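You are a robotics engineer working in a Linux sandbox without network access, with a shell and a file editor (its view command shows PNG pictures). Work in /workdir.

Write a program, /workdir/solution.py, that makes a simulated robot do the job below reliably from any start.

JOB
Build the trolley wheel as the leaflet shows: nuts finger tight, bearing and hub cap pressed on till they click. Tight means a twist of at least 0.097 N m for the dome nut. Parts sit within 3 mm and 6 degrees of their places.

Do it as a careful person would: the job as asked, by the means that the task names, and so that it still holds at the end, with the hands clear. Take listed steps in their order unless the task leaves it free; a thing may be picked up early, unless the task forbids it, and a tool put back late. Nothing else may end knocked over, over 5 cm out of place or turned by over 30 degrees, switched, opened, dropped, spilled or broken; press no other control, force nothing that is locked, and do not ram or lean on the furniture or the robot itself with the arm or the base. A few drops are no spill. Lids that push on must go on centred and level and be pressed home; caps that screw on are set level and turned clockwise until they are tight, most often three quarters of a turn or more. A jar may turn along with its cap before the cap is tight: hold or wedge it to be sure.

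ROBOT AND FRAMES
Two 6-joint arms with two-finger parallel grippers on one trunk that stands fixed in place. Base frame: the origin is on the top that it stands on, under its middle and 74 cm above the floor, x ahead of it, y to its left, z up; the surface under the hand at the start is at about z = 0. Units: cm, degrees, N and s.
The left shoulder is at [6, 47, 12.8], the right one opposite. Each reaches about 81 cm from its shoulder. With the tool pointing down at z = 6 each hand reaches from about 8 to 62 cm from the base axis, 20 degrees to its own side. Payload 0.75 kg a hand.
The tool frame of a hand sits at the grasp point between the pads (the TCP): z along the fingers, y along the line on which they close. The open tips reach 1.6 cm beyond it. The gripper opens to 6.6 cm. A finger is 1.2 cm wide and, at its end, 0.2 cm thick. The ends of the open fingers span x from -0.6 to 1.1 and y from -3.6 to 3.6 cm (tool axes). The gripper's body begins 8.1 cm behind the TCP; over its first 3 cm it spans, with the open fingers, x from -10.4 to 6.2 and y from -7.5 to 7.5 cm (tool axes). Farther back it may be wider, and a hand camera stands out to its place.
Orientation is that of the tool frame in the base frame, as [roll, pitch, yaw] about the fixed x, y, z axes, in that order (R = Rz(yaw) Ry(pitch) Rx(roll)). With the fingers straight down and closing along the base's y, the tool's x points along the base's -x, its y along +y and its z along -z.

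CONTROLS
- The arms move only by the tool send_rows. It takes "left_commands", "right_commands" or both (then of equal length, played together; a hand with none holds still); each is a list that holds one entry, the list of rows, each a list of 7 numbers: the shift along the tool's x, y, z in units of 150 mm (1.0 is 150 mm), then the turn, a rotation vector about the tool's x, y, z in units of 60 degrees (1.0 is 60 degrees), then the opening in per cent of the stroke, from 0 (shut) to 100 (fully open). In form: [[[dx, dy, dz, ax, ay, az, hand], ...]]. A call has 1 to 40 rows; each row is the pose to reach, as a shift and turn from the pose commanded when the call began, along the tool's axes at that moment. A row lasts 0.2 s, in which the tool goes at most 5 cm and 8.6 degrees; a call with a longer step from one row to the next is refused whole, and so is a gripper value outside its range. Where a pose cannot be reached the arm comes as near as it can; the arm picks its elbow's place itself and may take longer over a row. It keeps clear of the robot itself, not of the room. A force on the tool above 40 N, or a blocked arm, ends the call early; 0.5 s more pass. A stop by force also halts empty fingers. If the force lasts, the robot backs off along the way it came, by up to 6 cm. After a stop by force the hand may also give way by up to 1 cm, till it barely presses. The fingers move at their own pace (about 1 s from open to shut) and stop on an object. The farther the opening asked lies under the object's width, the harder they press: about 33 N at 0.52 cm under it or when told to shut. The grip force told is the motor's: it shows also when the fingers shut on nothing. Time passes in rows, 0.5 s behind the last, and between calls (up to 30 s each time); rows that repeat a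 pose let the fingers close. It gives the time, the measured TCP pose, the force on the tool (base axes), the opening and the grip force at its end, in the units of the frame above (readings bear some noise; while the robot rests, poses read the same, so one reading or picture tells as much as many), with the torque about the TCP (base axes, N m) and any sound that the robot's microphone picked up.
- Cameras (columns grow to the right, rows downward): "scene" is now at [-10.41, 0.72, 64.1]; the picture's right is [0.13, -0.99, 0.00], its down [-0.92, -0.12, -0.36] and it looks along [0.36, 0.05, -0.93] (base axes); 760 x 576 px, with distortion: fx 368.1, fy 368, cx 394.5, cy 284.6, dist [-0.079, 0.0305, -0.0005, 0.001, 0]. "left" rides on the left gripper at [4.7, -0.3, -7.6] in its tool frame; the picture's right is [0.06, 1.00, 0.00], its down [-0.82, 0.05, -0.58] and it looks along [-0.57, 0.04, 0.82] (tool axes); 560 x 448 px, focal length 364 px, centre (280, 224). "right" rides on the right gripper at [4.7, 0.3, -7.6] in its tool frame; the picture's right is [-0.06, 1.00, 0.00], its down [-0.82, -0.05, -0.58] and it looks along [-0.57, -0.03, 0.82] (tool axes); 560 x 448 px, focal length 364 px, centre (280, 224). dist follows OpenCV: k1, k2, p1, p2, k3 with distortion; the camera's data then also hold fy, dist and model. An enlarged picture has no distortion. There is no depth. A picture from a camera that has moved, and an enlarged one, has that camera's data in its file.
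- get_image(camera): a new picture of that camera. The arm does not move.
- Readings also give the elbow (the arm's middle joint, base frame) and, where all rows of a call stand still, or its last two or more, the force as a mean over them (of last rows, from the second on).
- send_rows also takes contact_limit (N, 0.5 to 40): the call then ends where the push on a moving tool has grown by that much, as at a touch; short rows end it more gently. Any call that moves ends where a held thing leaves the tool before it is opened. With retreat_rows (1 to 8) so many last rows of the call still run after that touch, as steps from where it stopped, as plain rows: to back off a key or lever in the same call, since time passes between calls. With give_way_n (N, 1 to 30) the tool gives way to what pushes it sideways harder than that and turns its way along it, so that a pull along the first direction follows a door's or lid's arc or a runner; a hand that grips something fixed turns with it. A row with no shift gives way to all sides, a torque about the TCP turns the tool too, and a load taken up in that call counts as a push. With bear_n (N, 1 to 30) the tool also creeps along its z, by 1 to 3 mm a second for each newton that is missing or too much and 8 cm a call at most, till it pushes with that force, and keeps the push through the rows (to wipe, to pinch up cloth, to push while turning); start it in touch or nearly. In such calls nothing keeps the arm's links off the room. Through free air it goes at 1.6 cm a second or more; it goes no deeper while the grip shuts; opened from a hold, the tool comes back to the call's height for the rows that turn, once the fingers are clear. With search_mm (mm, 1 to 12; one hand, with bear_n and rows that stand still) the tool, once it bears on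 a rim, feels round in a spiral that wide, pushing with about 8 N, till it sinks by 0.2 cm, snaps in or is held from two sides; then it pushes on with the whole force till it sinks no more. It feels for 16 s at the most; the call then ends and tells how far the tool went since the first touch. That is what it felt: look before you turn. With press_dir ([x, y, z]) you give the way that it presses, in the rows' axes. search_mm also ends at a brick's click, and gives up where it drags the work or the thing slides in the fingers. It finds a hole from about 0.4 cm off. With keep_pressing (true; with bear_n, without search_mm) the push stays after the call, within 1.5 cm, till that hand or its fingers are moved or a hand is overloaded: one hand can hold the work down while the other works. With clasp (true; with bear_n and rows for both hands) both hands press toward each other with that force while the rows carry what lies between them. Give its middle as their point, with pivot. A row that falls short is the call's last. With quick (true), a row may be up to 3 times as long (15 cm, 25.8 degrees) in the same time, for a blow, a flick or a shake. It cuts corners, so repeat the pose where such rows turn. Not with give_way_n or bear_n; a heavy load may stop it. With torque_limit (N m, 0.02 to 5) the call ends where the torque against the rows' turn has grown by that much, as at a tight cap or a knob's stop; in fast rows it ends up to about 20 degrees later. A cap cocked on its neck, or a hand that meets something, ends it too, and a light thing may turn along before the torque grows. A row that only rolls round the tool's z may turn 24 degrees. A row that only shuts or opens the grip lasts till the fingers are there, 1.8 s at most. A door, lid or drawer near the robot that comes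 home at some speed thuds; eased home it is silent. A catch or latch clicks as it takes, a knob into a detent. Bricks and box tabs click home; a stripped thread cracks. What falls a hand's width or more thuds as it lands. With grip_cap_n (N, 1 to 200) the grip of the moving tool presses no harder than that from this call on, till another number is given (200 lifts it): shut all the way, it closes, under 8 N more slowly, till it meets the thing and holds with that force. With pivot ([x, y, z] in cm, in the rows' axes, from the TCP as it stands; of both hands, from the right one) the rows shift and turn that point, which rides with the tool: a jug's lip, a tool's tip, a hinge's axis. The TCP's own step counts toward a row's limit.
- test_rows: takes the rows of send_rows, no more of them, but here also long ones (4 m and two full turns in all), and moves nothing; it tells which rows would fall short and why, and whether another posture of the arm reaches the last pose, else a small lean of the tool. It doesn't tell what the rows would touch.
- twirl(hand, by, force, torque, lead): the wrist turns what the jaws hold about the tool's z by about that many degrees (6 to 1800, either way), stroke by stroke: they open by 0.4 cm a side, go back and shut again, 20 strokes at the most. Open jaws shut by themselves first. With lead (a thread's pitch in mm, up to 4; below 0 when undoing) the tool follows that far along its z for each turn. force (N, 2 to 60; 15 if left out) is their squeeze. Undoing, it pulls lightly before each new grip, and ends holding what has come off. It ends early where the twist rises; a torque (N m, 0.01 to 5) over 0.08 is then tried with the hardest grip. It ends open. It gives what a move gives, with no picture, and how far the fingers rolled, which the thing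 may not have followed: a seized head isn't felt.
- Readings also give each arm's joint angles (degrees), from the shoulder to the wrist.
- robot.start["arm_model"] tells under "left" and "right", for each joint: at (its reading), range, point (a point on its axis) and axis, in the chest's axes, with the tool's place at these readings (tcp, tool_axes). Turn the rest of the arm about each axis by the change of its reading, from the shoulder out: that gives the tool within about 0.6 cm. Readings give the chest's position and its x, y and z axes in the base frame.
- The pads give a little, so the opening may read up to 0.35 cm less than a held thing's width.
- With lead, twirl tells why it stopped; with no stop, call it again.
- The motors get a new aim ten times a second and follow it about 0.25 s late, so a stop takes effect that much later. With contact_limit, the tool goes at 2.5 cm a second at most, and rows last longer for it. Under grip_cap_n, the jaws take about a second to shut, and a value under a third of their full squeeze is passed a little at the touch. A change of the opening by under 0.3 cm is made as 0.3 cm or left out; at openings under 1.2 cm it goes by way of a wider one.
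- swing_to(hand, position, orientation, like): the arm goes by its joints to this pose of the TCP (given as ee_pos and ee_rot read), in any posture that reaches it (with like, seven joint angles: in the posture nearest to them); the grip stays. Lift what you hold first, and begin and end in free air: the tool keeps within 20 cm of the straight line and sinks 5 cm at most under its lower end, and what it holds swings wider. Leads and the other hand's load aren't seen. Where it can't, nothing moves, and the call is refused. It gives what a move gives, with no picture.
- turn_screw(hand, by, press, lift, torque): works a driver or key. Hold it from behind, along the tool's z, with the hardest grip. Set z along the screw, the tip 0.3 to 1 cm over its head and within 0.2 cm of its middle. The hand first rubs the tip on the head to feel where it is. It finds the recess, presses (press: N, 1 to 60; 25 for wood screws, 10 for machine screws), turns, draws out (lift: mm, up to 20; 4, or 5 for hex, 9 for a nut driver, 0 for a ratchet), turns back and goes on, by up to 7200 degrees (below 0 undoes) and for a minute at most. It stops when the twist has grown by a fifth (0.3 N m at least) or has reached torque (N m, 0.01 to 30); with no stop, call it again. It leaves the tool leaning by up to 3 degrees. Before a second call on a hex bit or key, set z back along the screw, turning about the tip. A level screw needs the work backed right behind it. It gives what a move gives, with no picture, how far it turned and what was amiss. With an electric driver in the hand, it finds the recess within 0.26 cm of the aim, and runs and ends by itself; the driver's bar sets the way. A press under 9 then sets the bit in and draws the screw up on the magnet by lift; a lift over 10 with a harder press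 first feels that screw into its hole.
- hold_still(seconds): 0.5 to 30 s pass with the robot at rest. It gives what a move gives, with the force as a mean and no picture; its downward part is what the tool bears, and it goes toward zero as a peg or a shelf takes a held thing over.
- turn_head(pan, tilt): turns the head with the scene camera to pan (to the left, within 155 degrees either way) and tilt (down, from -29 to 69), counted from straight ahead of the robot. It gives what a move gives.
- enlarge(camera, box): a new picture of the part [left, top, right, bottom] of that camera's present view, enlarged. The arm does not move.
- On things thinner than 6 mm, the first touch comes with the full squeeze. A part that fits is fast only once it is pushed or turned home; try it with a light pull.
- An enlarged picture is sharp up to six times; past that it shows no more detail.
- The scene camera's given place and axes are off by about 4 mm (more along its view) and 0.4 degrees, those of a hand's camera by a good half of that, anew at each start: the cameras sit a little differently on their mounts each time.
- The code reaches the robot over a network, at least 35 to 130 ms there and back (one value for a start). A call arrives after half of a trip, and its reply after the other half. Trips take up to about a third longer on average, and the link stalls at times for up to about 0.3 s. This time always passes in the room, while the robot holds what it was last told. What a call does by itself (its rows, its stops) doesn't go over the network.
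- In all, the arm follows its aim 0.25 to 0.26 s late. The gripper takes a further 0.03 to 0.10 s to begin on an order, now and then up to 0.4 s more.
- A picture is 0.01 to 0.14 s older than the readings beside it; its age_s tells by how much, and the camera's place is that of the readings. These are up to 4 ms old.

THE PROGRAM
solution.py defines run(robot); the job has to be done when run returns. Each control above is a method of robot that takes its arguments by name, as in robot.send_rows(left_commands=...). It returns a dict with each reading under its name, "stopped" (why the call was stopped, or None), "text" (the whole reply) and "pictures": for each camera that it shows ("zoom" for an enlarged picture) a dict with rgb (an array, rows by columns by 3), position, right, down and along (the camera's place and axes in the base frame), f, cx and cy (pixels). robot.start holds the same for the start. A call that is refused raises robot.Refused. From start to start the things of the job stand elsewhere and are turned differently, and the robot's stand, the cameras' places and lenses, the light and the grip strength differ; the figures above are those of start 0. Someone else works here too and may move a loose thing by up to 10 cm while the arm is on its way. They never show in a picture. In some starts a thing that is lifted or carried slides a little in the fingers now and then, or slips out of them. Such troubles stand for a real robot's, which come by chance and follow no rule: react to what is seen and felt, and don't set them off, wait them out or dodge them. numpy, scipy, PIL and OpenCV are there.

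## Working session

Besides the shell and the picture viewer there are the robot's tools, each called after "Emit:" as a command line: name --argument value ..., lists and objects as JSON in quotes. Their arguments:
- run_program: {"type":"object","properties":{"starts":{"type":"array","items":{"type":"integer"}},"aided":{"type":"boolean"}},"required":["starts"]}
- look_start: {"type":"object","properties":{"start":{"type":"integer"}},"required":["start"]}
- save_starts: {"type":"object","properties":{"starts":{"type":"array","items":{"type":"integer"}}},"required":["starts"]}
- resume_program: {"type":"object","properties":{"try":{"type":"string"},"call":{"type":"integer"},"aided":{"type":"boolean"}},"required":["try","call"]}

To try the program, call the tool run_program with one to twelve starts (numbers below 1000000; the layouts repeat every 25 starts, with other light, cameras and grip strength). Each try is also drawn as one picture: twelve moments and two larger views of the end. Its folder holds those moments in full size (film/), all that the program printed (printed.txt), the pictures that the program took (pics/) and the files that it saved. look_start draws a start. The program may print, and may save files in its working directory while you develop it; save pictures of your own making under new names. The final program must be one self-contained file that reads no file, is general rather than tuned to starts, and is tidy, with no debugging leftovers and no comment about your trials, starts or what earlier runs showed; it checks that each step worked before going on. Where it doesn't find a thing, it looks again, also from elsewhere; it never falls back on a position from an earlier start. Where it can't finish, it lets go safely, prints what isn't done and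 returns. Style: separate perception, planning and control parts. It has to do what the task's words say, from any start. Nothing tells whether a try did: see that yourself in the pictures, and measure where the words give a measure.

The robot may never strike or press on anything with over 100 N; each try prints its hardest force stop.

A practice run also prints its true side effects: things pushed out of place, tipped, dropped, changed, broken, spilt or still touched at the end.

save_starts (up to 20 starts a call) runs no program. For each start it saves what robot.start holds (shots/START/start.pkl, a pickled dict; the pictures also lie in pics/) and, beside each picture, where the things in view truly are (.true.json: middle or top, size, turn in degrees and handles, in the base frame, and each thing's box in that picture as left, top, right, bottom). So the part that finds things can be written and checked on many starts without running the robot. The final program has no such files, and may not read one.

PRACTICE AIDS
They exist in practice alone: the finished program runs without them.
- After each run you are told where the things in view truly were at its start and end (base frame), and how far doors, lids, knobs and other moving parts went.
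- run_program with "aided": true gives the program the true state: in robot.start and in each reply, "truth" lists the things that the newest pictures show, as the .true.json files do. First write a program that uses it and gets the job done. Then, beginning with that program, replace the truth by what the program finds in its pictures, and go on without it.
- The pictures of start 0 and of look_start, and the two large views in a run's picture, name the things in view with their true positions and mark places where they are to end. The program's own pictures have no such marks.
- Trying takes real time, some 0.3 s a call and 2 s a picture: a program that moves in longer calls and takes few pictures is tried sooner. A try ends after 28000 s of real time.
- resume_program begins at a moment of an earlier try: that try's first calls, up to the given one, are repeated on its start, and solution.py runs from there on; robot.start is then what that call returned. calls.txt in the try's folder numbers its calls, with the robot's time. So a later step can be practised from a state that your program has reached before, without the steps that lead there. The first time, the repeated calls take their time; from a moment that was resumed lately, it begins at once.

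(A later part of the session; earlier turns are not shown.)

```bash
cd /workdir && cat src/h_room.py src/f_kin.py
```

```text
# ======================================================================================
# Planning: room for the hand
# ======================================================================================
# Upright cylinders round the robot's mast (x, y, radius, bottom, top), an arm's base (radius, bottom, top)
# and the block that the spacer tube stands on (radius, top).
MAST_POSTS = [(0, 0, 6.0, 0, 5.0), (0, 0, 4.7, 0, 10.0),
              *((2 - 0.3 * z, 0, 3.8, z - 3, z + 3) for z in range(12, 45, 5))]
BASE_POSTS = [(10.5, 0, 2.0), (6.5, 0, 15.0)]
BLOCK_POSTS = [(4.2, 1.8), (1.3, 3.2)]


def hand_points(opening):
    """Points on the outside of the hand and on the camera's line of sight, in the tool's frame."""
    points = [(1.5, 0, -1.5), (3.0, 0, -4.5)]
    for z, back, front, thick in ((TIP, -0.2, 0.8, 0.2), (0.5, -0.5, 1.1, 0.7), (-0.6, -0.9, 1.4, 1.15),
                                  (-2.0, -1.4, 1.8, 1.8), (-4.1, -2.2, 2.3, 2.7)):
        points += [(x, side * (opening / 2 + y), z) for x in (back, front) for y in (0, thick) for side in (-1, 1)]
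    for z in (-7.6, -11.0):
        points += [(x, y, z) for x in (-3, 3) for y in (-7.5, -4, 0, 4, 7.5)]
        points += [(x, y, z) for x in (-10.4, -7, 6.2) for y in (-2, 2)]
    return np.r_[points, 4.5 * spokes(8) - 15 * UP, 4.5 * spokes(8) - 20 * UP]


def crowding(tool, opening, posts):
    """A cost for how far the hand reaches into things, or towards the table's long edges, where the leaflet stands."""
    points = apply(tool, hand_points(opening))
    beyond = (np.abs(points[:, 0] - 13) - 20 - 0.3 * points[:, 2])[np.abs(points[:, 1]) < 37]
    return 10 * max(0.0, -clearance(points, posts)) + 0.5 * beyond.max(initial=0.0)


# ======================================================================================
# Control: an arm's kinematics
# ======================================================================================
class Chain:
    """The six joints of an arm. Angles are in radians."""

    def __init__(self, model, chest):
        self.used = [k for k, axis in enumerate(model["axis"]) if np.linalg.norm(axis) > 0.5]
        self.zero = np.radians(model["at"])[self.used]
        self.low, self.high = np.radians(model["range"])[self.used].T
        self.points = apply(chest, np.array(model["point"])[self.used])
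        axes = np.array(model["axis"])[self.used] @ chest[:3, :3].T
        self.axes = axes / np.linalg.norm(axes, axis=1, keepdims=True)
        u, _, v = np.linalg.svd(np.transpose(model["tool_axes"]))
        self.tool = chest @ pose(model["tcp"], u @ v)

    def frames(self, angles):
        """The tool's pose, and the joints' points and axes."""
        moved, points, axes = np.eye(4), [], []
        for point, axis, rotation in zip(self.points, self.axes, turn(self.axes * (angles - self.zero)[:, None])):
            points.append(moved[:3, :3] @ point + moved[:3, 3])
            axes.append(moved[:3, :3] @ axis)
            moved = moved @ pose(point - rotation @ point, rotation)
        return moved @ self.tool, np.array(points), np.array(axes)

    def forward(self, angles):
        return self.frames(angles)[0]

    def jacobian(self, angles):
        tool, points, axes = self.frames(angles)
        return np.c_[np.cross(axes, tool[:3, 3] - points), axes].T

    def wrist_bend(self, tool):
        """The degrees between forearm and fingers with the tool at a pose."""
        shoulder, elbow, wrist = self.points[[1, 2, 4]]
        span = apply(tool @ inverse(self.tool), wrist) - shoulder
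        upper, fore, far = np.linalg.norm([elbow - shoulder, wrist - elbow, span], axis=1)
        dip = np.arccos(np.clip((fore ** 2 + far ** 2 - upper ** 2) / (2 * fore * far), -1, 1))
        return float(np.degrees(np.arccos(tool[:3, 2] @ turn(dip * unit(np.cross(UP, span))) @ unit(span))))

    def solve(self, goal, angles):
        """The angles near the given ones that put the tool at `goal`; None if there are none."""
        scale = np.array([1, 1, 1, 20, 20, 20])
        for _ in range(60):
            miss = difference(goal, self.forward(angles)) * scale
            if np.abs(miss).max() < 1e-3:
                return angles
            slope = self.jacobian(angles) * scale[:, None]
            step = np.linalg.solve(slope.T @ slope + 0.05 * np.eye(6), slope.T @ miss)
            angles = angles + step / max(1.0, np.abs(step).max() / 0.4)
        return None
```

```bash
cd /workdir && cat src/j_bench.py
```

```text
# ======================================================================================
# Planning: looking for parts, picking them up and setting them down
# ======================================================================================
PAD = 0.3            # the middle of the finger pads lies this far along the tool's x
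TYRE_WALL = 7.42     # radius of the middle of the tyre's wall
CARRY = 8.0          # height of a carried part's underside
TYRE_SAG = 3.0       # how far the tyre's free side may hang down
RIGHTING = 38        # the pitch at which to grip a lying part, so that the hand clears the table once it stands
LOOKOUTS = [(18, 23), (4, 22), (28, 38), (22, 14), (12, 36)]


def upright(frame, height=0.0):
    """A pose stood upright about the point at `height` on its axis."""
    return standing(apply(frame, height * UP) - height * UP, yaw_of(frame))


def nearest_yaw(yaw, wanted, symmetry):
    return wanted + wrap(yaw - wanted, symmetry) if symmetry else wanted


def grasp_of(kind, part, facing, pitch=0.0, side=0, short=0.0):
    """The tool's pose for gripping a part. The tyre is taken by its wall, on the tool's one `side`.
    Pitched fingers have their lowest corner near the part's middle, or stay `short` of it."""
    tool = pointing_down(part[:3, 3] + kind.tips * UP + short * np.sign(pitch) * direction(facing), facing, pitch)
    return tool @ pose([0.35 * np.sign(pitch) - PAD * (pitch != 0 or kind is not NUT), side * TYRE_WALL, -TIP])


def opening_for(kind):
    return min(FULL_OPENING, kind.width + (0.45 if kind is STUDDED else 1.5))


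def carry_height(kind):
    return CARRY + kind.tips + TIP + (TYRE_SAG if kind is TYRE else 0.0)


class Load:
    """A part in a hand. `held` is its pose in the tool's frame, `gripped` was that when the fingers shut."""

    def __init__(self, arm, kind, held):
        self.arm, self.kind, self.held, self.gripped = arm, kind, held, held

    @property
    def pose(self):
        return self.arm.tool @ self.held


class Bench:
    """What is known of the table, and the handling of the parts on it."""

    def __init__(self, robot):
        self.robot = robot
        self.arms = [Arm(robot, side) for side in ("left", "right")]
        self.fixtures = MAST_POSTS + [(*arm.shoulder[:2], *post) for arm in self.arms for post in BASE_POSTS]
        self.loose = {TYRE: 1, OUTER: 1, CAP: 1, BEARING: 1, TUBE: 1, NUT: 4}
        self.spots = {kind: [] for kind in self.loose}
        self.block = []           # cylinders round the block that the tube has been taken off
        self.wheel = None
        self.witness = None       # the arm that has measured the wheel's pose
        self.stage = STUDDED      # what the wheel looks like by now
        self.nuts = {}            # stud -> whether the nut on it is tight
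        self.moved = False        # whether the wheel has been moved since its nuts were counted
        self.just_set_on = False  # whether the part on the hub has been neither pressed home nor pulled at
        self.load = None
        self.astray = None        # the kind and last place of a part that may have come to lie on the wheel
        self.tried = []           # the poses chosen in this step, and in its failed attempts
        self.shunned = []

    # ---- room ----
    def arm_for(self, position):
        arm = min(self.arms, key=lambda arm: arm.reach(position))
        self.park(self.other(arm))
        return arm

    def other(self, arm):
        return self.arms[1 - self.arms.index(arm)]

    def park(self, arm):
        home = pointing_down(arm.shoulder * [1, 1, 0] + [24, 0, 22], 0)
        if np.linalg.norm(difference(home, arm.tool)[:3]) > 3:
            if arm.plan(arm.route(home, 16)) is None:
                arm.move(pointing_down(arm.tool[:3, 3] + 2 * UP, facing_of(arm.tool)))
            arm.travel(home, 16)

    def obstacles(self, leaving=None):
        """Cylinders round all that stands on the table, but for the part at `leaving`."""
        things = [(kind, spot) for kind, spots in self.spots.items() for spot in spots]
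        if self.wheel is not None:
            things.append((self.stage, self.wheel[:3, 3]))
        return self.fixtures + self.block + [post for kind, spot in things for post in kind.posts_at(spot, 0.4)
                                             if leaving is None or flat_distance(spot, leaving) > 1.5]

    def choose(self, arm, options, opening, height, rise=0.0, leaving=None):
        """The cheapest of the (cost, pose, ...) options that the hand can come down to from `rise` above,
        with some room to spare. A wrist that is twisted far or nearly straight costs more."""
        posts = self.obstacles(leaving)

        def cost(option):
            own_cost, tool = option[:2]
            twist = abs(wrap(facing_of(tool) - arm.bearing(tool[:3, 3])))
            failed = sum(np.abs(difference(tool, other) * [1, 1, 1, 8, 8, 8]).max() < 1.5 for other in self.shunned)
            awkward = twist / 90 + 100 * (twist > 165) + max(0.0, 20 - arm.chain.wrist_bend(tool)) / 4
            return own_cost + awkward + failed + crowding(tool, opening, posts)

        for option in sorted(options, key=cost)[:50]:
            goal = option[1]
            spare = [pose(0.6 * direction(angle) + z * UP) @ goal for z in (1.5, -0.3) for angle in (0, 90, 180, 270)]
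            if arm.can_follow(arm.route(raised(goal, rise), height), opening, spare):
                note("chose", cost(option), goal[:3, 3], wrap(facing_of(goal) - arm.bearing(goal[:3, 3])), tilt_of(goal))
                self.tried.append(goal)
                return option[1:]
        raise Failure("the %s hand has no room there" % arm.side)

    def free_spots(self, arm, kind, near):
        """(cost, place) for the nearest places where a part can be set down with room round it."""
        posts = self.obstacles()
        places = [place for place in TABLE if 5 < place[0] < 31 and abs(place[1]) < 47 and 24 < arm.reach(place) < 48
                  and flat_distance(place, MAST) > 21]
        costs = [flat_distance(place, near) / 10 + 2 * max(0.0, kind.posts[0][0] + 3.5 - clearance(place[None], posts))
                 for place in places]
        return [(costs[k], places[k]) for k in np.argsort(costs)[:60]]

    # ---- looking ----
    def view(self, arm, target, distance, twist=0.0, height=14.0, angle=20.0):
        """Takes an empty hand to where its camera has a good view of a point."""
        facing = arm.bearing(target) + twist
        views = [(abs(pitch) / 20 + abs(aside) / 45, arm.viewpoint(target, facing + aside, distance, pitch, angle))
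                 for aside in range(-90, 91, 30) for pitch in (0, -15, 15, -30, 30, 45)]
        arm.travel(self.choose(arm, views, FULL_OPENING, height)[0], height, opening=FULL_OPENING)

    def lookouts(self):
        """Yields picture takers that overlook the table: the scene camera, then the hands from several places."""
        for arm in self.arms:
            self.park(arm)
        yield lambda box=None: take_picture(self.robot, "scene", box)
        for x, y in LOOKOUTS:
            for arm in self.arms:
                target = np.array([x, y * np.sign(arm.shoulder[1]), 0])
                self.park(self.other(arm))
                try:
                    self.view(arm, target, 43, height=18)
                except Failure:
                    continue
                yield arm.look

    def take_stock(self, look, sought=None):
        """Adds the loose parts that a camera shows to those that are known. A tube that is sought may be lying."""
        wanted = {kind: count for kind, count in {**self.loose, LYING_TUBE: 2 * (sought is TUBE)}.items() if count}
        posts = self.fixtures + self.stage.posts_at(self.wheel[:3, 3], 0.0)
        for kind, spots in spot_parts(look, wanted, posts).items():
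            known = self.spots[kind.stood_up]
            known += [new for new in spots if all(flat_distance(old, new) > max(2.5, kind.radius) for old in known)]

    def survey(self):
        for look in self.lookouts():
            self.take_stock(look)
            if all(len(self.spots[kind]) >= count for kind, count in self.loose.items()):
                return

    def wheel_picture(self, arm, point, radius):
        """A picture round a point, with the nuts on the wheel and the part in the hand masked."""
        picture = arm.look_at(point, radius)
        for stud in self.nuts:
            picture.hide_part(NUT, self.wheel @ pose(STUD_PLACES[stud] + FLANGE_TOP * UP))
        if not self.loose[CAP]:
            picture.hide_part(CAP, raised(self.wheel, SEATS[CAP]))
        if self.load and self.load.arm is arm and not self.load.kind.large:
            picture.hide_part(self.load.kind, self.load.pose)
        return picture

    def sight(self, arm, kind, guess, spread, again=False):
        """Measures a standing part with the hand's camera, which also refines the arm's calibration.
        `again` says that the arm has just seen the same part from elsewhere."""
        radius = kind.radius if kind is TYRE else min(kind.radius, 6)
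        picture = self.wheel_picture(arm, apply(guess, kind.height / 2 * UP), radius + spread)
        fit = locate(picture, kind, guess, spread, 6.0 if kind.large else 0.3)
        if fit is None:
            return None
        if kind in LOOKALIKES:
            other, margin = LOOKALIKES[kind]
            rival = locate(picture, other, fit.pose, 0.8, 2.0 if kind.large else 0.3)
            if rival and rival.share + margin > fit.share:
                return None
        flat = bool(kind.large and kind.symmetry)
        level = min((0.0, kind.level), key=lambda level: abs(fit.pose[2, 3] - level) + 0.6 * abs(guess[2, 3] - level))
        depth_error = 0.003 if flat else 0.03 if kind.stood_up in (NUT, TUBE) else 0.008
        level_fits = arm.calibration.learn(arm.angles, fit.place, level, depth_error, flat, again)
        camera = arm.tool @ arm.calibration.mount()
        seen = camera @ fit.place
        if level_fits and not kind.large:
            top = along_rays(apply(seen, kind.height * UP), camera[:3, 3], level + kind.height)
            seen[:3, 3] = top - kind.height * UP
        return seen

    def sight_wheel(self, arm, spread=3.0, again=False):
        """Measures the wheel, where it was last or else anywhere in the hand's view."""
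        before, seen = self.wheel, self.sight(arm, self.stage, self.wheel, spread, again)
        if seen is None:
            points = [point for _, point in marks_in(arm.look(), self.stage.mark)]
            for point in sorted(points, key=lambda point: flat_distance(point, before[:3, 3])):
                self.wheel = standing(point * [1, 1, 0], yaw_of(self.wheel))
                seen = self.sight(arm, self.stage, self.wheel, 3.0)
                if seen is not None:
                    break
            else:
                raise WheelLost("the wheel is not where it was")
        place, yaw = upright(seen, self.stage.mark.height)[:3, 3], nearest_yaw(yaw_of(seen), yaw_of(before), 90)
        self.wheel, self.witness = standing(place, yaw), arm
        self.moved |= flat_distance(place, before[:3, 3]) > 4 or abs(yaw - yaw_of(before)) > 15

    def look_over_wheel(self, arm):
        self.park(self.other(arm))
        self.view(arm, apply(self.wheel, 3 * UP), 24)
        self.sight_wheel(arm)

    def find_wheel(self):
        """Looks for the wheel all over the table."""
        yaw, self.moved = 0.0 if self.wheel is None else yaw_of(self.wheel), True
        for look in self.lookouts():
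            spots = spot_parts(look, {self.stage: 2}, self.fixtures)[self.stage]
            for spot in sorted(spots, key=lambda spot: abs(spot[1])):
                self.wheel = standing(spot, yaw)
                arm = self.arm_for(spot)
                try:
                    self.view(arm, spot + 3 * UP, 26, height=18)
                    return self.sight_wheel(arm, 4.0)
                except Failure:
                    continue
        raise Failure("the %s was not found" % self.stage.name)

    def calibrate(self, arm):
        """Two views of the wheel from different sides tell how the arm's readings are off."""
        self.park(self.other(arm))
        for distance, twist in ((24, 0), (20, 45 * np.sign(arm.shoulder[1]))):
            self.view(arm, apply(self.wheel, 3 * UP), distance, twist, 18)
            self.sight_wheel(arm, again=twist != 0)

    def inspect_spots(self, kind):
        """Takes a close look at the places where a kind of part was seen, till one is there."""
        while self.spots[kind]:
            spot = max(self.spots[kind], key=lambda spot: np.hypot(spot[0], spot[1]))
            arm = self.arm_for(spot)
            self.spots[kind] = [other for other in self.spots[kind] if other is not spot]
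            try:
                self.view(arm, spot + kind.height / 2 * UP, 17 + kind.radius)
            except Failure:
                continue
            for shape in SHAPES.get(kind, [kind]):
                part = self.sight(arm, shape, standing(spot * [1, 1, not shape.lies]), 4.0)
                if part is not None:
                    self.spots[kind] = ([part[:3, 3]] + self.spots[kind])[:self.loose[kind]]
                    return arm, shape, upright(part)
        return None

    def find(self, kind):
        """Gives the arm that has just seen a loose part, the kind as which it stands or lies there, and its pose."""
        found, lookouts = self.inspect_spots(kind), self.lookouts()
        while found is None:
            look = next(lookouts, None)
            if look is None:
                raise Failure("no %s was found" % kind.name)
            self.take_stock(look, kind)
            found = self.inspect_spots(kind)
        return found

    # ---- handling ----
    def grasps(self, arm, kind, part):
        """(cost, pose, facing, pitch, side, short) for the ways to grip a part. Beside the robot's own body the
        hand may have to come down short of it."""
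        facings = all_round = arm.bearing(part[:3, 3]) + np.arange(0, 360, 20)
        if kind.lies:
            facings = yaw_of(part) + np.array([0, 180])
        elif kind is NUT:
            facings = yaw_of(part) + np.arange(0, 360, 60)
        elif kind is STUDDED:
            facings = yaw_of(part) + np.arange(45, 360, 90)
        ways = [(3 * (pitch != 0) + abs(pitch) / 30, facing, pitch, 0)
                for facing in facings for pitch in ((0,) if kind.large else (0, -15, 15, -30, 30))]
        if kind.lies:
            ways += [(-3, yaw_of(part) + turned, RIGHTING, 0) for turned in range(0, 360, kind.symmetry)]
        if kind is LYING_NUT:
            ways += [(4 + abs(pitch) / 30, facing + 90, pitch, 0) for facing in facings for pitch in (0, -15, 15)]
        if kind.stood_up in (NUT, BEARING, CAP) and clearance(part[None, :3, 3], self.fixtures) < 5:
            ways += [(6 - abs(pitch) / 30, facing, pitch, 1.5) for facing in all_round for pitch in (-35, -20, 20, 35)]
        side = int(np.sign(arm.shoulder[1])) if kind is TYRE else 0
        return [(cost, grasp_of(kind, part, facing, pitch, side, short), facing, pitch, side, short)
                for cost, facing, pitch, short in ways]

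    def grab(self, arm, kind, part):
        """Grips a part that the arm has seen, and lifts it a little."""
        opening, rise = opening_for(kind), max(3.5, kind.height - kind.tips + 2)
        options = self.grasps(arm, kind, part)
        grasp, facing, pitch, side, short = self.choose(arm, options, opening, 11, rise, part[:3, 3])
        arm.travel(raised(grasp, rise), 11, opening=FULL_OPENING if kind.large else opening + 1.0)
        seen = self.sight(arm, kind, part, 1.0, again=True)
        if seen is None or flat_distance(seen[:3, 3], part[:3, 3]) > 1.0:
            raise Failure("the %s is no longer where it was" % kind.name)
        if kind is not TYRE:
            yaw = nearest_yaw(yaw_of(seen), yaw_of(part), kind.symmetry)
            facing += yaw - yaw_of(part)
            part = standing(seen[:3, 3], yaw if kind.large or kind is LYING_NUT else facing)
        grasp = grasp_of(kind, part, facing, pitch, side, short)
        arm.grip(opening)
        arm.settle(raised(grasp, rise - 2.5) if kind.large else grasp, 0.1 if kind.large else 0.06, 1.0)
        if kind.large:
            arm.move(grasp, 0.5)
        elif short:
            arm.creep(grasp_of(kind, part, facing, pitch))
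        held = inverse(arm.tool) @ part
        held[1, 3] = -side * TYRE_WALL
        arm.grip(0)
        note("grabbed", kind.name, held[:3, 3], arm.width)
        if not arm.holds(kind.width):
            raise Failure("the fingers missed the %s" % kind.name)
        if kind is TUBE and part[2, 3] > TUBE.level / 2:
            self.block = [(*part[:2, 3], radius, -5.0, top) for radius, top in BLOCK_POSTS]
        if pitch == RIGHTING:
            kind, held = kind.stood_up, held @ pose([-kind.stood_up.height / 2, 0, kind.height / 2], turn_y(90))
        self.load = Load(arm, kind, held)
        if kind is not STUDDED:
            spots = self.spots[kind.stood_up]
            spots[:] = [spot for spot in spots if flat_distance(spot, part[:3, 3]) > 1.5]
        if short:
            arm.back_off(4)
        else:
            arm.lift(1.0 if kind is STUDDED else 3.0, 0.5, free=False)
        return self.load

    def release(self, rise):
        arm, kind, self.load = self.load.arm, self.load.kind, None
        arm.grip(opening_for(kind) if kind.large else kind.width + 0.9)
        arm.lift(rise, free=False)

    def set_down(self, part, height):
        """Carries the load at a height to the pose `part` on the table, lowers it till it stands, and lets go."""
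        arm, kind, tool = self.load.arm, self.load.kind, part @ inverse(self.load.held)
        arm.travel(raised(tool, 1.0 if kind is STUDDED else 1.0 + kind.height - kind.tips), height)
        arm.lower(raised(tool, -0.1), 12)
        self.release(kind.height - kind.tips + 2)

    def set_aside(self):
        """Sets the load down at a free place; a lying one so that it can be stood up from there. The hand
        goes across the arm's direction for a steep pitch, which would else straighten the wrist."""
        arm, kind, tool = self.load.arm, self.load.kind, inverse(self.load.held)
        twists = (-120, -90, -60, 60, 90, 120) if kind.lies or tilt_of(tool) > RIGHTING else range(-60, 61, 30)
        posts, options = self.obstacles(), []
        for cost, spot in self.free_spots(arm, kind, self.load.pose[:3, 3]):
            for twist in twists:
                part = standing(spot, arm.bearing(spot) + twist - (0 if kind.lies else facing_of(tool)))
                next_grip = kind.lies * crowding(grasp_of(kind, part, yaw_of(part), RIGHTING), opening_for(kind), posts)
                options.append((cost + next_grip, part @ tool, part))
        _, part = self.choose(arm, options, opening_for(kind), carry_height(kind), 1.0)
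        self.set_down(part, carry_height(kind))
        self.spots[kind.stood_up].append(part[:3, 3])

    def fetch(self, kind):
        """Picks up a part with the hand upright. One that lies or is hemmed in is first stood at a free place."""
        for _ in range(8):
            load = self.grab(*self.find(kind))
            if load.kind is kind and tilt_of(load.held) < 8:
                return load
            self.set_aside()
        raise Failure("the %s cannot be taken with the hand upright" % kind.name)

    def find_fallen(self, arm, kind, point):
        """The pose of a part that has fallen near a point. None if it lies flat on the table or shows from no side."""
        for twist in (0, 100, -100):
            self.view(arm, point, 22 + 1.5 * kind.radius, twist, 18)
            part = locate_askew(arm.look_at(point, kind.radius + 8.0), kind, point, 8.0)
            note("true", [(t["centre"], t["tilt"]) for t in self.robot.truth or [] if kind.name.split()[0] in t["name"]], self.wheel[:2, 3], yaw_of(self.wheel))
            if part is None:
                continue
            highest = part[2, 3] + kind.radius * np.linalg.norm(part[:2, 2])
            if highest > 1.2 or flat_distance(part[:3, 3], self.wheel[:3, 3]) < 5:
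                return part
            self.spots[kind] = [part[:3, 3] * [1, 1, 0]]
            break
        return None

    def askew_grasps(self, kind, part, opening):
        """(cost, pose to come from, pose) for the ways to grip a leaning part clear of the boss and the studs.
        The hand leans along with a large part, and takes a small one by the ends of the line that it leans about."""
        posts = self.obstacles(self.wheel[:3, 3]) + [(*apply(self.wheel, place)[:2], radius + 1.5 * kind.large, 0, top)
                                                     for place, radius, top in WHEEL_POSTS]
        frame = part if kind.large else raised(upright(part, kind.height / 2), -0.6 * np.linalg.norm(part[:2, 2]))
        grasps = [(abs(pitch) / 5, frame @ grasp_of(kind, np.eye(4), facing, pitch, side))
                  for facing in range(0, 360, 15) for pitch in ((0, -20, 20) if kind.large else (0,))
                  for side in ((-1, 1) if kind is TYRE else (0,))]
        return [(cost + tilt_of(grasp) / 8 + 20 * abs(grasp[:3, 1] @ part[:3, 2]) + 2 * crowding(grasp, opening, posts),
                 grasp @ pose(-5 * UP), grasp) for cost, grasp in grasps]

    def retrieve(self, kind, near):
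        """Picks up a part that has come to lie on the wheel or to lean on something, and sets it aside."""
        point = np.r_[(near if kind.large else self.wheel[:3, 3])[:2], self.stage.mark.height]
        arm, opening = self.arm_for(point), opening_for(kind) if kind.large else kind.width + 0.6
        part = self.find_fallen(arm, kind, point)
        if part is None:
            return
        above, grasp = self.choose(arm, self.askew_grasps(kind, part, opening), FULL_OPENING, 18, 0, self.wheel[:3, 3])
        arm.travel(above, 18, opening=FULL_OPENING)
        seen = locate_askew(arm.look_at(part[:3, 3], kind.radius + 1.0), kind, part[:3, 3], 1.0)
        if seen is not None:
            grasp, part = (pose((seen - part)[:3, 3]) @ each for each in (grasp, part))
        arm.grip(opening)
        arm.settle(grasp @ pose((kind.tips - kind.height - 0.5) * UP), 0.1, 1.0, 3)
        arm.lower(grasp, 8)
        if arm.tool[2, 3] - grasp[2, 3] < kind.height - kind.tips:
            arm.grip(0)
        note("retrieved", difference(arm.tool, grasp), arm.width)
        if not arm.holds(kind.width):
            raise Failure("the fingers missed the %s" % kind.name)
        self.load = Load(arm, kind, inverse(arm.tool) @ part)
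        arm.lift(3.0, 0.5, free=False)
        self.set_aside()

    def miss_load(self):
        """Gives up a load that has left the fingers. One lost over its seat on the hub is sought there first."""
        kind, place, self.load = self.load.kind, self.load.pose[:3, 3], None
        if kind in SEATS and flat_distance(place, self.wheel[:3, 3]) < 3:
            self.loose[kind] = 0
        else:
            self.astray = kind, place

    def clear_hands(self):
        """Sets down what is still held and parks the hands."""
        reply = self.robot.hold_still(seconds=0.5)
        for arm in self.arms:
            arm.read(reply)
        if self.load and not self.load.arm.holds(self.load.kind.width):
            self.miss_load()
        for arm in self.arms:
            if self.load is None or self.load.arm is not arm:
                arm.grip(min(FULL_OPENING, arm.width + 0.8))
            if arm.tool[2, 3] < 13:
                arm.back_off(4)
        if self.load:
            self.park(self.other(self.load.arm))
            if self.load.kind is STUDDED:
                self.set_down(self.wheel, 0.0)
            else:
                self.set_aside()
        for arm in self.arms:
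            self.park(arm)
```

```bash
cd /workdir && cat src/k_build.py
```

```text
# ======================================================================================
# Planning: the steps of the leaflet
# ======================================================================================
PITCH = 0.125                                  # of the studs' thread
THREAD_START = 5.87                            # where a nut's underside rests before it is turned
RUN_PRESS, TIGHT_PRESS = 6.0, 12.0             # keep the hand on the nut, and the wheel from turning along
FIRST_TURN, TIGHT_STEP = 30.0, 12.0
OFF_STUD = 0.27                                # a nut that shows this far from the stud's axis is not on it
IDLE_TWIST, TIGHT_TWIST = 0.05, 0.145          # N m: the wrist's own friction, and what a tight nut adds to it
FINGERS_PLAY = 0.065                           # their opening may change by this much on the same thing
NUT_OPENING = 2.0
FINGERTIPS = np.array([PAD, 0, TIP])
HUB_FACINGS = [(0, facing) for facing in range(45, 360, 90)]
PRESS_OPENINGS = {TUBE: 0.9, BEARING: 1.5, CAP: 2.2}
ATTEMPTS = 6


def sits_right(part, aside, above):
    """Whether a pose, taken from a part's seat, is centred, low and level."""
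    return part is not None and np.linalg.norm(part[:2, 3]) < aside and part[2, 3] < above and tilt_of(part) < 3


class Builder(Bench):
    def build(self):
        """Takes the leaflet's steps in order, as far as they succeed."""
        steps = [("finding the parts", self.prepare), ("the studded half", self.make_room), ("the tyre", self.fit_tyre),
                 ("the outer half", self.fit_outer_half), ("the dome nuts", self.fit_nut),
                 ("the spacer tube", self.fit_tube), ("the bearing", lambda: self.fit_pressed(BEARING)),
                 ("the hub cap", lambda: self.fit_pressed(CAP))]
        try:
            while steps:
                note("=====", steps[0][0])
                self.attempt(steps[0][1])
                if steps[0][1] != self.fit_nut or sum(self.nuts.values()) == len(STUD_PLACES):
                    steps.pop(0)
            print("The wheel is built.")
        except Failure as failure:
            print("Stopped: %s. Not done: %s." % (failure, ", ".join(name for name, _ in steps)))
        try:
            self.attempt(self.clear_hands)
        except Failure as failure:
            print("The hands could not be parked: %s." % failure)
            if self.load:
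                self.load.arm.let_go()

    def attempt(self, step):
        """Runs a step; after a failure it puts things in order and starts the step afresh."""
        self.shunned, failure = [], None
        for _ in range(ATTEMPTS):
            self.tried = []
            try:
                if failure:
                    self.recover(failure)
                return step()
            except (Failure, self.robot.Refused) as error:
                note("FAILURE", error)
                failure = error
                self.shunned += self.tried[-1:]
        raise Failure(failure)

    def recover(self, failure):
        """Clears the hands, and the wheel of a part that has fallen on it, and makes sure where the wheel is."""
        self.clear_hands()
        if self.astray and self.astray[0] in DISCS:
            self.retrieve(*self.astray)
        if isinstance(failure, WheelLost):
            self.find_wheel()
        elif self.astray:
            self.look_over_wheel(self.witness)
        if self.astray and self.stage is STUDDED:
            self.make_room(10.0)
        self.astray = None

    def prepare(self):
        self.find_wheel()
        for arm in sorted(self.arms, key=lambda arm: arm.reach(self.wheel[:3, 3])):
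            self.calibrate(arm)
        self.survey()

    def make_room(self, most=4.0):
        """Shifts the studded half a little if the tyre would meet the mast or a loose part, or be out of reach."""
        here, posts = self.wheel[:3, 3] * [1, 1, 0], self.obstacles(self.wheel[:3, 3])

        def cost(shift):
            cramped = 11.0 - clearance((here + shift)[None], posts)
            too_far = max(arm.reach(here + shift) for arm in self.arms) - 59.0
            return np.linalg.norm(shift) + 5 * max(0.0, cramped) + 5 * max(0.0, too_far)

        shifts = [way * direction(angle) for way in (0, *np.arange(1.5, most)) for angle in range(0, 360, 15)]
        shift = min(shifts, key=cost)
        if np.linalg.norm(shift) > 0:
            arm = self.arm_for(here)
            self.look_over_wheel(arm)
            self.grab(arm, STUDDED, self.wheel)
            self.wheel = pose(shift) @ self.wheel
            self.set_down(self.wheel, 0.0)

    # ---- the large parts, guided by the other hand's camera ----
    def watch(self, eye):
        """Places a hand so that it sees the wheel from the side, clear of the other hand."""
        target = apply(self.wheel, 4 * UP)
        facing = eye.bearing(target)
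        views = [((38 - distance) / 4 + (pitch + 20) / 20, eye.viewpoint(target, facing, distance, pitch, angle))
                 for distance in (38, 34, 30) for pitch, angle in ((-20, 27), (-5, 40))]
        eye.travel(self.choose(eye, views, FULL_OPENING, 20)[0], 20, opening=FULL_OPENING)

    def carry_watched(self, hover, offset, tolerance):
        """Brings the load to `hover` above the table, centred on the wheel and turned by `offset` and some
        quarter turns against it. Gives the tool's pose for that."""
        load = self.load
        arm, kind, eye = load.arm, load.kind, self.other(load.arm)
        self.watch(eye)
        self.sight_wheel(eye)
        goal = self.wheel[:3, 3] + hover * UP
        yaws = yaw_of(self.wheel) + offset + np.arange(0, 360, 90)
        options = [(0, standing(goal + 2 * UP, yaw) @ inverse(load.held)) for yaw in yaws]
        tool, = self.choose(arm, options, 0, carry_height(kind), leaving=goal)
        arm.travel(tool, carry_height(kind))
        expected, spread = load.pose, 3.0
        for _ in range(5):
            fit = locate(eye.look_at(apply(expected, 2.5 * UP), kind.radius + spread), kind, expected, spread, 8.0)
            if fit is None or not arm.holds(kind.width):
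                raise Failure("the %s does not show in the hand" % kind.name)
            expected, spread = standing(goal, nearest_yaw(yaw_of(self.wheel), yaw_of(fit.pose), kind.symmetry)), 1.0
            miss = difference(expected, fit.pose)
            tool = pose(load.pose[:3, 3] + miss[:3], turn(miss[3:]) @ load.pose[:3, :3]) @ inverse(load.held)
            note("watched", miss[:3], np.degrees(miss[3:]))
            if np.linalg.norm(miss[:2]) < tolerance and abs(miss[2]) < 0.4 and np.linalg.norm(miss[3:]) < tolerance / 4:
                break
            arm.settle(tool, tolerance, 1.0, 3)
        return tool

    def seating_of(self, kind, eye):
        """A large part's pose in the wheel's frame, as seen by the hand that has measured the wheel from there."""
        fit = locate(eye.look_at(apply(self.wheel, 2.5 * UP), kind.radius + 1.0), kind, self.wheel, 1.0, 8.0)
        note("seated", kind.name, fit and (inverse(self.wheel) @ fit.pose)[:3, 2:].T, [(t["centre"], t["tilt"]) for t in self.robot.truth or [] if "rim" in t["name"] or "tyre" in t["name"]])
        return None if fit is None else inverse(self.wheel) @ fit.pose

    def press_down(self, spot):
        """Bears down with the shut fingertips on a `spot` in the wheel's frame."""
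        arm = self.arm_for(apply(self.wheel, spot))
        self.look_over_wheel(arm)
        point = apply(self.wheel, spot)
        facings = arm.bearing(point) + np.arange(-90, 91, 30)
        options = [(0, pointing_down(point, facing) @ pose(-FINGERTIPS)) for facing in facings]
        tool, = self.choose(arm, options, 0, 12, 1.5, self.wheel[:3, 3])
        arm.travel(raised(tool, 1.5), 12, opening=0)
        arm.move(tool, 0.4, free=False)
        for force in (8, 12, 16, 16, 16):
            arm.bear(tool, force)
        arm.bear(tool)
        arm.lift(5.0, free=False)
        self.park(arm)

    def lay_tyre(self):
        load = self.fetch(TYRE)
        arm = load.arm
        seat = raised(self.carry_watched(6.0, 45 - heading(inverse(load.held)[:3, 3]), 0.15), -5.55)
        arm.move(seat, 0.4, free=False)
        note("tyre down", difference(arm.tool, seat))
        if arm.tool[2, 3] - seat[2, 3] > 1.5:
            raise Failure("the tyre does not go down over the studded half")
        self.stage, self.loose[TYRE] = TYRED, 0
        self.release(7.0)

    def fit_tyre(self):
        if self.loose[TYRE]:
            self.lay_tyre()
        for _ in range(3):
            eye = self.witness
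            self.park(self.other(eye))
            self.watch(eye)
            self.sight_wheel(eye)
            tyre = self.seating_of(TYRE, eye)
            if sits_right(tyre, 0.6, 0.6):
                return
            if tyre is None or np.linalg.norm(tyre[:2, 3]) > 1.5:
                break
            self.press_down(apply(tyre, TYRE_WALL * direction(heading(-tyre[:3, 2])) + TYRE.height * UP))
        self.stage, self.loose[TYRE], self.astray = STUDDED, 1, (TYRE, self.wheel[:3, 3])
        raise Failure("the tyre does not sit right")

    def fit_outer_half(self):
        arm = self.fetch(OUTER).arm
        seat = raised(self.carry_watched(STUD_TOP + 0.5, 0, 0.06), RIM_FACE - STUD_TOP - 0.5)
        for height in (2.6, 1.0, 0.0):
            arm.move(raised(seat, height), 0.25, free=False)
            note("outer down", height, difference(arm.tool, raised(seat, height)), arm.reply[arm.side + "_force"])
            if arm.tool[2, 3] - seat[2, 3] > height + 0.25:
                arm.seek(6, 0.3)
                note("searched", difference(arm.tool, seat))
                break
        if arm.tool[2, 3] - seat[2, 3] > 0.6:
            raise Failure("the outer half does not go down over the studs")
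        self.load = None
        arm.grip(OUTER.width + 1.0)
        arm.back_off(4)
        self.park(arm)
        if not sits_right(self.seating_of(JOINED, self.other(arm)), 1.2, 0.45):
            self.astray = OUTER, self.wheel[:3, 3]
            raise Failure("the outer half does not sit right")
        self.stage, self.loose[OUTER], self.witness = JOINED, 0, arm

    # ---- the small parts, guided by the carrying hand's camera ----
    def check_load(self):
        """Measures how a small part sits in the fingers. One that has slid far has to be gripped anew."""
        load = self.load
        if load is None:
            return
        arm, expected = load.arm, load.arm.tool @ load.gripped
        fit = locate_held(arm.look_at(apply(expected, load.kind.height / 2 * UP), 2.6), load.kind, expected)
        if fit is None or not arm.holds(load.kind.width):
            raise Failure("the %s does not show in the fingers" % load.kind.name)
        load.held = inverse(arm.tool) @ fit.pose
        slide, allowed = difference(load.held, load.gripped), 0.25 if load.kind is NUT else 0.45
        if np.linalg.norm(slide[:3]) > allowed or np.linalg.norm(slide[3:]) > np.radians(4):
            raise Failure("the %s has slid in the fingers" % load.kind.name)

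    def measure_wheel_closely(self, arm):
        """Refines the wheel's pose from what shows of it beside the fingers."""
        picture = self.wheel_picture(arm, apply(self.wheel, FLANGE_TOP * UP), 7)
        fit = refine(picture, JOINED, self.wheel)
        if fit is None:
            raise WheelLost("the wheel does not show beside the fingers")
        self.wheel = upright(fit.pose, STUD_TOP)

    def hover(self, arm, spot, facings, tolerance, point=None, opening=0):
        """Brings the load's underside, or else a `point` of the tool, to a `spot` in the wheel's frame. `facings`
        are (cost, facing), also in the wheel's frame. Gives the tool's pose."""

        def tool_for(facing):
            return self.wheel @ pointing_down(spot, facing) @ pose(-(self.load.held[:3, 3] if point is None else point))

        options = [(cost, tool_for(facing), facing) for cost, facing in facings]
        height = options[0][1][2, 3] - spot[2] + CARRY
        _, facing = self.choose(arm, options, max(opening, 2.0), height, 0, self.wheel[:3, 3])
        view = arm.viewpoint(apply(self.wheel, FLANGE_TOP * UP), yaw_of(self.wheel) + facing, 20, angle=18)
        arm.travel(raised(view, max(0.0, height - view[2, 3])), height, opening=opening)
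        self.check_load()
        self.sight_wheel(arm)
        if self.moved:
            raise Failure("the wheel has been moved")
        arm.travel(raised(tool_for(facing), 1.5), 0)
        for allowed in tolerance + 0.015 * np.arange(7):
            arm.settle(tool_for(facing), 0.7 * allowed, 1.2, 3)
            self.measure_wheel_closely(arm)
            self.check_load()
            miss = difference(tool_for(facing), arm.tool)
            note("hover miss", miss[:3], np.degrees(miss[3:]), self.load and true_miss(self.robot, self.load.kind, spot))
            if np.linalg.norm(miss[:2]) < allowed:
                return tool_for(facing)
        raise Failure("the %s hand does not come to rest over the wheel" % arm.side)

    def find_on_wheel(self, kind, seat, most):
        """The pose, from its `seat` in the wheel's frame, of a small part that stands up to `most` over it.
        None if it shows there from no side."""
        arm, middle = self.witness, seat + (TOPS[kind][1] + most / 2) * UP
        self.park(self.other(arm))
        for twist in (0, 60, -60):
            self.view(arm, apply(self.wheel, middle), 17, twist, 12, 30)
            self.sight_wheel(arm)
            part = locate_over_seat(arm.look_at(apply(self.wheel, middle), 2.5), kind, self.wheel @ pose(seat), most)
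            if part is not None:
                return inverse(self.wheel @ pose(seat)) @ part
        return None

    def nut_height(self, stud):
        """How far the nut on a stud stands over the flange; None if there is none."""
        nut = self.find_on_wheel(NUT, STUD_PLACES[stud] + FLANGE_TOP * UP, 0.8)
        return None if nut is None else nut[2, 3]

    def count_nuts(self):
        """Finds which studs carry a nut, if the wheel has been moved, and so maybe turned, before all are tight."""
        if self.moved and self.nuts and sum(self.nuts.values()) < len(STUD_PLACES):
            studs = [stud for stud in range(len(STUD_PLACES)) if self.nut_height(stud) is not None]
            if len(studs) > len(self.nuts):
                raise Failure("the nuts on the wheel cannot be made out")
            self.nuts = dict.fromkeys(studs, all(self.nuts.values()))
            self.loose[NUT] = len(STUD_PLACES) - len(studs)
        self.moved = False

    def roll_window(self, arm):
        """The range of the hand's roll, in degrees, over which it can turn where it is."""
        ends = []
        for way in (-1, 1):
            for end in way * np.arange(152, -150, -30):
                path = [arm.tool @ pose(rotation=turn_z(angle)) for angle in np.linspace(0, end - arm.rolled, 30)]
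                if crowding(path[-1], 0, MAST_POSTS) < 1.5 and arm.can_follow(path, arm.opening):
                    break
            ends.append(float(end))
        if ends[1] - ends[0] < 120:
            raise Failure("the hand has no room to turn the nut")
        return ends

    def regrip(self, arm, anchor, low, height):
        """Opens, turns back by as many flats as there is room for, and shuts on a nut that stands `height` over
        the flange."""
        arm.bear(anchor)
        arm.grip(NUT_OPENING)
        arm.roll(anchor, -60 * ((arm.rolled - low + 2) // 60), 20)
        for _ in range(3):
            miss = arm.tool[2, 3] - TIP - (self.wheel[2, 3] + FLANGE_TOP + height + 0.35)
            note("regrip", miss, difference(arm.tool, anchor)[:2])
            if abs(miss) < 0.17:
                break
            arm.settle(raised(arm.over(anchor), -miss), 0.06, 0.8, 2)
        arm.grip(0)
        if not arm.holds(NUT.width):
            raise Failure("the nut is not between the fingers")

    def run_down(self, arm, anchor, window, height):
        """Turns a nut down by `height`, stroke by stroke."""
        while height > 0.005:
            if window[1] - arm.rolled < 30:
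                self.regrip(arm, anchor, window[0], height)
            stroke = min(window[1] - arm.rolled, 360 * height / PITCH)
            arm.roll(anchor, stroke, 20, RUN_PRESS)
            height -= PITCH * stroke / 360
            note("stroke", round(stroke), height, arm.tool[2, 3] - TIP - self.wheel[2, 3] - FLANGE_TOP, arm.width, true_nut(self.robot, anchor))

    def tighten(self, arm, anchor, window, most):
        """Turns a nut on in short steps, by `most` degrees at most, till the twist has grown and its corners
        start to prise the fingers apart. One of these signs alone has to be lasting or beyond doubt.
        Gives the greatest twist that the nut has taken."""
        turned, strained, prised, twists = 0.0, 0, False, [IDLE_TWIST] * 3
        while turned < most:
            tips = arm.tool[2, 3] - TIP - self.wheel[2, 3] - FLANGE_TOP
            if turned == 0 or window[1] - arm.rolled < TIGHT_STEP or tips < 0.03 and not (strained or prised):
                self.regrip(arm, anchor, window[0], 0.0)
                narrowest = arm.width
            step = TIGHT_STEP / 2 if strained or prised else TIGHT_STEP
            twists.append(arm.roll(anchor, step, 6, TIGHT_PRESS))
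            strained = strained + 1 if twists[-1] > np.median(twists) + TIGHT_TWIST else 0
            prised = abs(arm.width - narrowest) > 0.015
            note("step", np.median(twists), tips, arm.width, arm.reply[arm.side + "_grip_force"], twists[-1], true_nut(self.robot, anchor))
            if strained and prised or strained == 3 or arm.width > narrowest + FINGERS_PLAY:
                return max(twists) - np.median(twists)
            turned, narrowest = turned + step, min(narrowest, arm.width)
        raise Failure("the nut does not get tight")

    def start_nut(self, stud, facings):
        """Sets a nut on a stud and gives it a first small turn. Gives the arm, the tool's pose on the stud's axis
        and the nut's way to go. If that fails, the nut is turned back first, for it may have caught the thread."""
        arm, turned = self.fetch(NUT).arm, 0.0
        try:
            tool = raised(self.hover(arm, STUD_PLACES[stud] + (THREAD_START + 0.6) * UP, facings, 0.07), -0.7)
            arm.move(tool, 0.15, free=False)
            note("nut down", difference(arm.tool, tool), arm.rolled, true_nut(self.robot, tool))
            tool, turned = tool @ pose(self.load.held[:3, 3] * [1, 1, 0]), np.clip(168 - arm.rolled, 1, FIRST_TURN)
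            arm.roll(tool, turned, 10, RUN_PRESS)
            self.measure_wheel_closely(arm)
            self.check_load()
            note("nut started", self.load.pose[:3, 3] - apply(self.wheel, STUD_PLACES[stud]), true_nut(self.robot, tool))
            if flat_distance(self.load.pose[:3, 3], apply(self.wheel, STUD_PLACES[stud])) > OFF_STUD:
                raise Failure("the nut has not gone onto its stud")
        except Failure:
            for back, rise in ((turned + 10, 0.0), (35, 2.5)):
                arm.move(raised(arm.tool, rise) @ pose(rotation=turn_z(max(-back, -168 - arm.rolled))), free=False)
                note("turned back", true_nut(self.robot, arm.tool))
            raise
        self.load, self.nuts[stud] = None, False
        self.loose[NUT] -= 1
        return arm, tool, THREAD_START - FLANGE_TOP - PITCH * turned / 360

    def resume_nut(self, stud, facings):
        """Takes hold of a nut that is on a stud already. Gives the same as start_nut."""
        arm, height = self.witness, self.nut_height(stud)
        if height is None:
            del self.nuts[stud]
            self.loose[NUT] += 1
            raise Failure("the nut has come off its stud")
        spot = STUD_PLACES[stud] + (FLANGE_TOP + max(height, 0) + NUT.tips + 1.8) * UP
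        tool = raised(self.hover(arm, spot, facings, 0.1, TIP * UP, NUT_OPENING), -1.75)
        arm.move(tool, 0.3, free=False)
        arm.grip(0)
        if not arm.holds(NUT.width):
            raise Failure("the nut is not between the fingers")
        return arm, tool, height - 0.15

    def fit_nut(self):
        """Tightens a nut that is not yet tight, or else puts on the next one, crosswise."""
        if not self.nuts:
            self.look_over_wheel(self.witness)
        self.count_nuts()
        stud = min((stud for stud in (0, 2, 1, 3) if not self.nuts.get(stud)), key=lambda stud: stud not in self.nuts)
        facings = [(abs(aside) / 90, 90 * stud + aside) for aside in range(-180, 180, 15)]
        resumed = stud in self.nuts
        arm, tool, height = (self.resume_nut if resumed else self.start_nut)(stud, facings)
        window = self.roll_window(arm)
        self.run_down(arm, tool, window, height)
        twist = self.tighten(arm, tool, window, 900 if resumed else 300)
        arm.bear(tool)
        arm.grip(NUT_OPENING)
        arm.lift(3.0, free=False)
        height = self.nut_height(stud)
        note(true_nut(self.robot, tool))
        if height is None or height > 0.25:
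            raise Failure("the nut is not down on the flange")
        self.nuts[stud] = True
        print("Dome nut %d is tightened with about %.2f N m." % (sum(self.nuts.values()), twist))

    def press_home(self, kind, part):
        """Presses a part on the hub down with both fingertips, ever harder till it clicks. Of a cocked one, a
        finger meets the high side first."""
        arm, top = self.witness, SEATS[kind] + part[2, 3] + kind.height
        spot = max(top + np.linalg.norm(part[:2, 2]), BOSS_TOP) + 0.4
        facings = [(abs(direction(facing) @ part[:3, 2]) * 20, facing) for _, facing in HUB_FACINGS]
        tool = self.hover(arm, spot * UP, facings, 0.12, FINGERTIPS, PRESS_OPENINGS[kind])
        arm.lift(top - spot - 0.1, 0.3, free=False)
        force, most = 6.0, 24.0 if kind is TUBE else 50.0
        while force < most and (kind is TUBE or not self.clicked()):
            before = arm.tool[2, 3]
            reply = arm.bear(tool, force)
            note("press", force, arm.tool[2, 3] - TIP - self.wheel[2, 3], reply[arm.side + "_force"], true_miss(self.robot, kind, UP * 0))
            force += 10 if reply["stopped"] else 1 if before - arm.tool[2, 3] > 0.15 else 4
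        arm.bear(tool)
        arm.lift(3.0, free=False)

    def find_on_hub(self, kind):
        part = self.find_on_wheel(kind, SEATS[kind] * UP, 2.5 if kind is TUBE else 1.2)
        note(true_miss(self.robot, kind, UP * 0))
        if part is None:
            self.loose[kind], self.astray = 1, (kind, self.wheel[:3, 3])
            raise Failure("the %s is not on the hub" % kind.name)
        return part

    def insert_tube(self):
        arm = self.fetch(TUBE).arm
        tool = self.hover(arm, (POCKET_FLOOR + 0.35) * UP, HUB_FACINGS, 0.07)
        for depth in (1.0, POCKET_FLOOR + 0.35 + TUBE.tips - BOSS_TOP - 0.25):
            arm.move(raised(tool, -depth), 0.2, free=False)
            note("tube down", difference(arm.tool, raised(tool, -depth)), true_miss(self.robot, TUBE, UP * 0))
            if arm.tool[2, 3] - tool[2, 3] + depth > 0.35:
                arm.seek(5, 0.3)
                break
        if arm.tool[2, 3] - tool[2, 3] > -1.0:
            raise Failure("the spacer tube does not go into the hub")
        self.load, self.loose[TUBE] = None, 0
        arm.grip(TUBE.width + 0.9)
        arm.back_off(3)

    def fit_tube(self):
        self.count_nuts()
        if self.loose[TUBE]:
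            self.insert_tube()
        tube = self.find_on_hub(TUBE)
        if tube[2, 3] > 0.3:
            self.press_home(TUBE, tube)
            if self.find_on_hub(TUBE)[2, 3] > 0.4:
                raise Failure("the spacer tube is not down in the hub")

    def set_on_hub(self, kind):
        """Sets the bearing or the cap on the hub and starts it in with a light push."""
        for arm in self.arms:
            arm.clicked = False
        arm, self.just_set_on = self.fetch(kind).arm, True
        tool = self.hover(arm, (BOSS_TOP + 0.3) * UP, HUB_FACINGS, 0.12 if kind is CAP else 0.07)
        arm.move(raised(tool, -0.6), 0.15, free=False)
        note("set on", difference(arm.tool, tool), true_miss(self.robot, kind, UP * 0))
        for force in (4, 8):
            arm.bear(tool, force)
            note("started", difference(arm.tool, tool), true_miss(self.robot, kind, UP * 0))
        arm.bear(tool)
        self.loose[kind] = 0
        self.release(3.0)

    def take_bearing_off(self, part):
        """Lifts a cocked bearing off the hub, by the ends of the line that it has tipped about."""
        arm, facings = self.witness, [(0, heading(part[:3, 2]) + way) for way in (0, 180)]
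        tool = raised(self.hover(arm, (BOSS_TOP + 1.3) * UP, facings, 0.1, FINGERTIPS, BEARING.width + 0.45), -1.35)
        arm.move(tool, 0.3, free=False)
        arm.bear(tool)
        arm.grip(0)
        note("taken off", difference(arm.tool, tool), arm.width, true_miss(self.robot, BEARING, UP * 0))
        if not arm.holds(BEARING.width):
            raise Failure("the fingers missed the bearing")
        self.load = Load(arm, BEARING, inverse(arm.tool) @ self.wheel @ raised(part, SEATS[BEARING]))
        self.loose[BEARING] = 1
        arm.lift(3.0, 0.5, free=False)

    def clicked(self):
        return any(arm.clicked for arm in self.arms)

    def fit_pressed(self, kind):
        self.count_nuts()
        if self.loose[kind]:
            self.set_on_hub(kind)
        part = self.find_on_hub(kind)
        lies_loose, self.just_set_on = self.just_set_on, False
        if kind is BEARING and lies_loose and tilt_of(part) > 8:
            self.take_bearing_off(part)
            raise Failure("the bearing lay cocked on the hub")
        for _ in range(2):
            if part[2, 3] > 0.2 or not self.clicked():
                self.press_home(kind, part)
                part = self.find_on_hub(kind)
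        if part[2, 3] > 0.2 or tilt_of(part) > 4:
            raise Failure("the %s is not down on its seat" % kind.name)
        if not self.clicked():
            print("The %s is down on its seat, but no click was heard." % kind.name)


def run(robot):
    Builder(robot).build()
```

```bash
cd /workdir && ls runs/067_start24/film runs/067_start24/pics | tail -50; cat dev/build.py; cat dev/x14.py; head -30 runs/067_start24/calls.txt
```

```text
012_zoom.json
012_zoom.png
015_zoom.json
015_zoom.png
019_zoom.json
019_zoom.png
027_left.json
027_left.png
028_zoom.json
028_zoom.png
032_zoom.json
032_zoom.png
036_scene.json
036_scene.png
037_zoom.json
037_zoom.png
038_zoom.json
038_zoom.png
039_zoom.json
039_zoom.png
040_zoom.json
040_zoom.png
041_zoom.json
041_zoom.png
042_zoom.json
042_zoom.png
043_zoom.json
043_zoom.png
044_zoom.json
044_zoom.png
045_zoom.json
045_zoom.png
046_zoom.json
046_zoom.png
047_zoom.json
047_zoom.png
048_zoom.json
048_zoom.png
049_zoom.json
049_zoom.png
050_zoom.json
050_zoom.png
051_zoom.json
051_zoom.png
057_left.json
057_left.png
060_left.json
060_left.png
075_zoom.json
075_zoom.png
import glob,sys,re,pickle,zlib,base64
src=''.join(open(f).read() for f in sorted(glob.glob('/workdir/src/[a-y]_*.py')))
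mode=sys.argv[1]
if mode=='final':
    src=''.join(l for l in src.splitlines(True) if not re.match(r'\s*(note|keep)\(',l)).rstrip()+'\n'
else:
    src+=open('/workdir/dev/z_dev.py').read()
    if len(sys.argv)>2:
        st,ck=pickle.load(open(glob.glob(f'/workdir/runs/{sys.argv[2]}*')[0]+'/ck.pkl','rb')); n=int(sys.argv[3])
        src+='CHECKPOINT=%r\n'%base64.b64encode(zlib.compress(pickle.dumps((st,ck[n],n))))
    if mode!='dev': src+=open('/workdir/dev/xa.py').read()+open(mode).read()
    else: src+='experiment=run\n'
    src+='\ndef run(robot): devrun(robot,experiment)\n'
compile(src,'solution.py','exec'); open('/workdir/solution.py','w').write(src)
def experiment(robot):
    b=Builder(robot)
    for s in (b.prepare,b.make_room,b.fit_tyre,b.fit_outer_half): note('=====',s.__name__); b.attempt(s)
    b.clear_hands(); print('outer on')
1 0.8 s swing_to
2 2.6 s send_rows
3 3.4 s swing_to
4 5.9 s send_rows
5 6.0 s get_image
6 6.1 s test_rows
7 10.8 s send_rows
8 11.8 s send_rows
9 11.8 s get_image
10 12.5 s enlarge
11 14.0 s test_rows
12 15.2 s send_rows
13 15.3 s enlarge
14 16.7 s test_rows
15 19.1 s send_rows
16 19.2 s enlarge
17 25.2 s send_rows
18 26.6 s send_rows
19 26.8 s test_rows
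20 31.4 s send_rows
21 32.4 s send_rows
22 32.5 s get_image
23 33.1 s enlarge
24 34.5 s test_rows
25 37.8 s send_rows
26 37.9 s enlarge
27 43.9 s send_rows
28 45.7 s send_rows
29 45.8 s get_image
30 45.9 s enlarge
```

```bash
cd /workdir && cmp solution.py dev/final_v2.py && cat > solution.py <<'EOF'
def run(robot):
    print(robot.start["text"][:1500])
    print([(t["name"], t.get("centre"), t.get("tilt")) for t in robot.start.get("truth") or []])
    r = robot.get_image(camera="scene")
    print([(t["name"], t.get("centre"), t.get("tilt")) for t in r.get("truth") or [] if "tyre" in t["name"] or "stud" in t["name"] or "leaf" in t["name"]])
    robot.get_image(camera="right")
    raise SystemError("probe only")
EOF
ls runs/067_start24/film
```

```text
00_0s.png
01_6s.png
02_25s.png
03_38s.png
04_46s.png
05_61s.png
06_81s.png
07_98s.png
08_109s.png
09_123s.png
10_146s.png
11_159s.png
```

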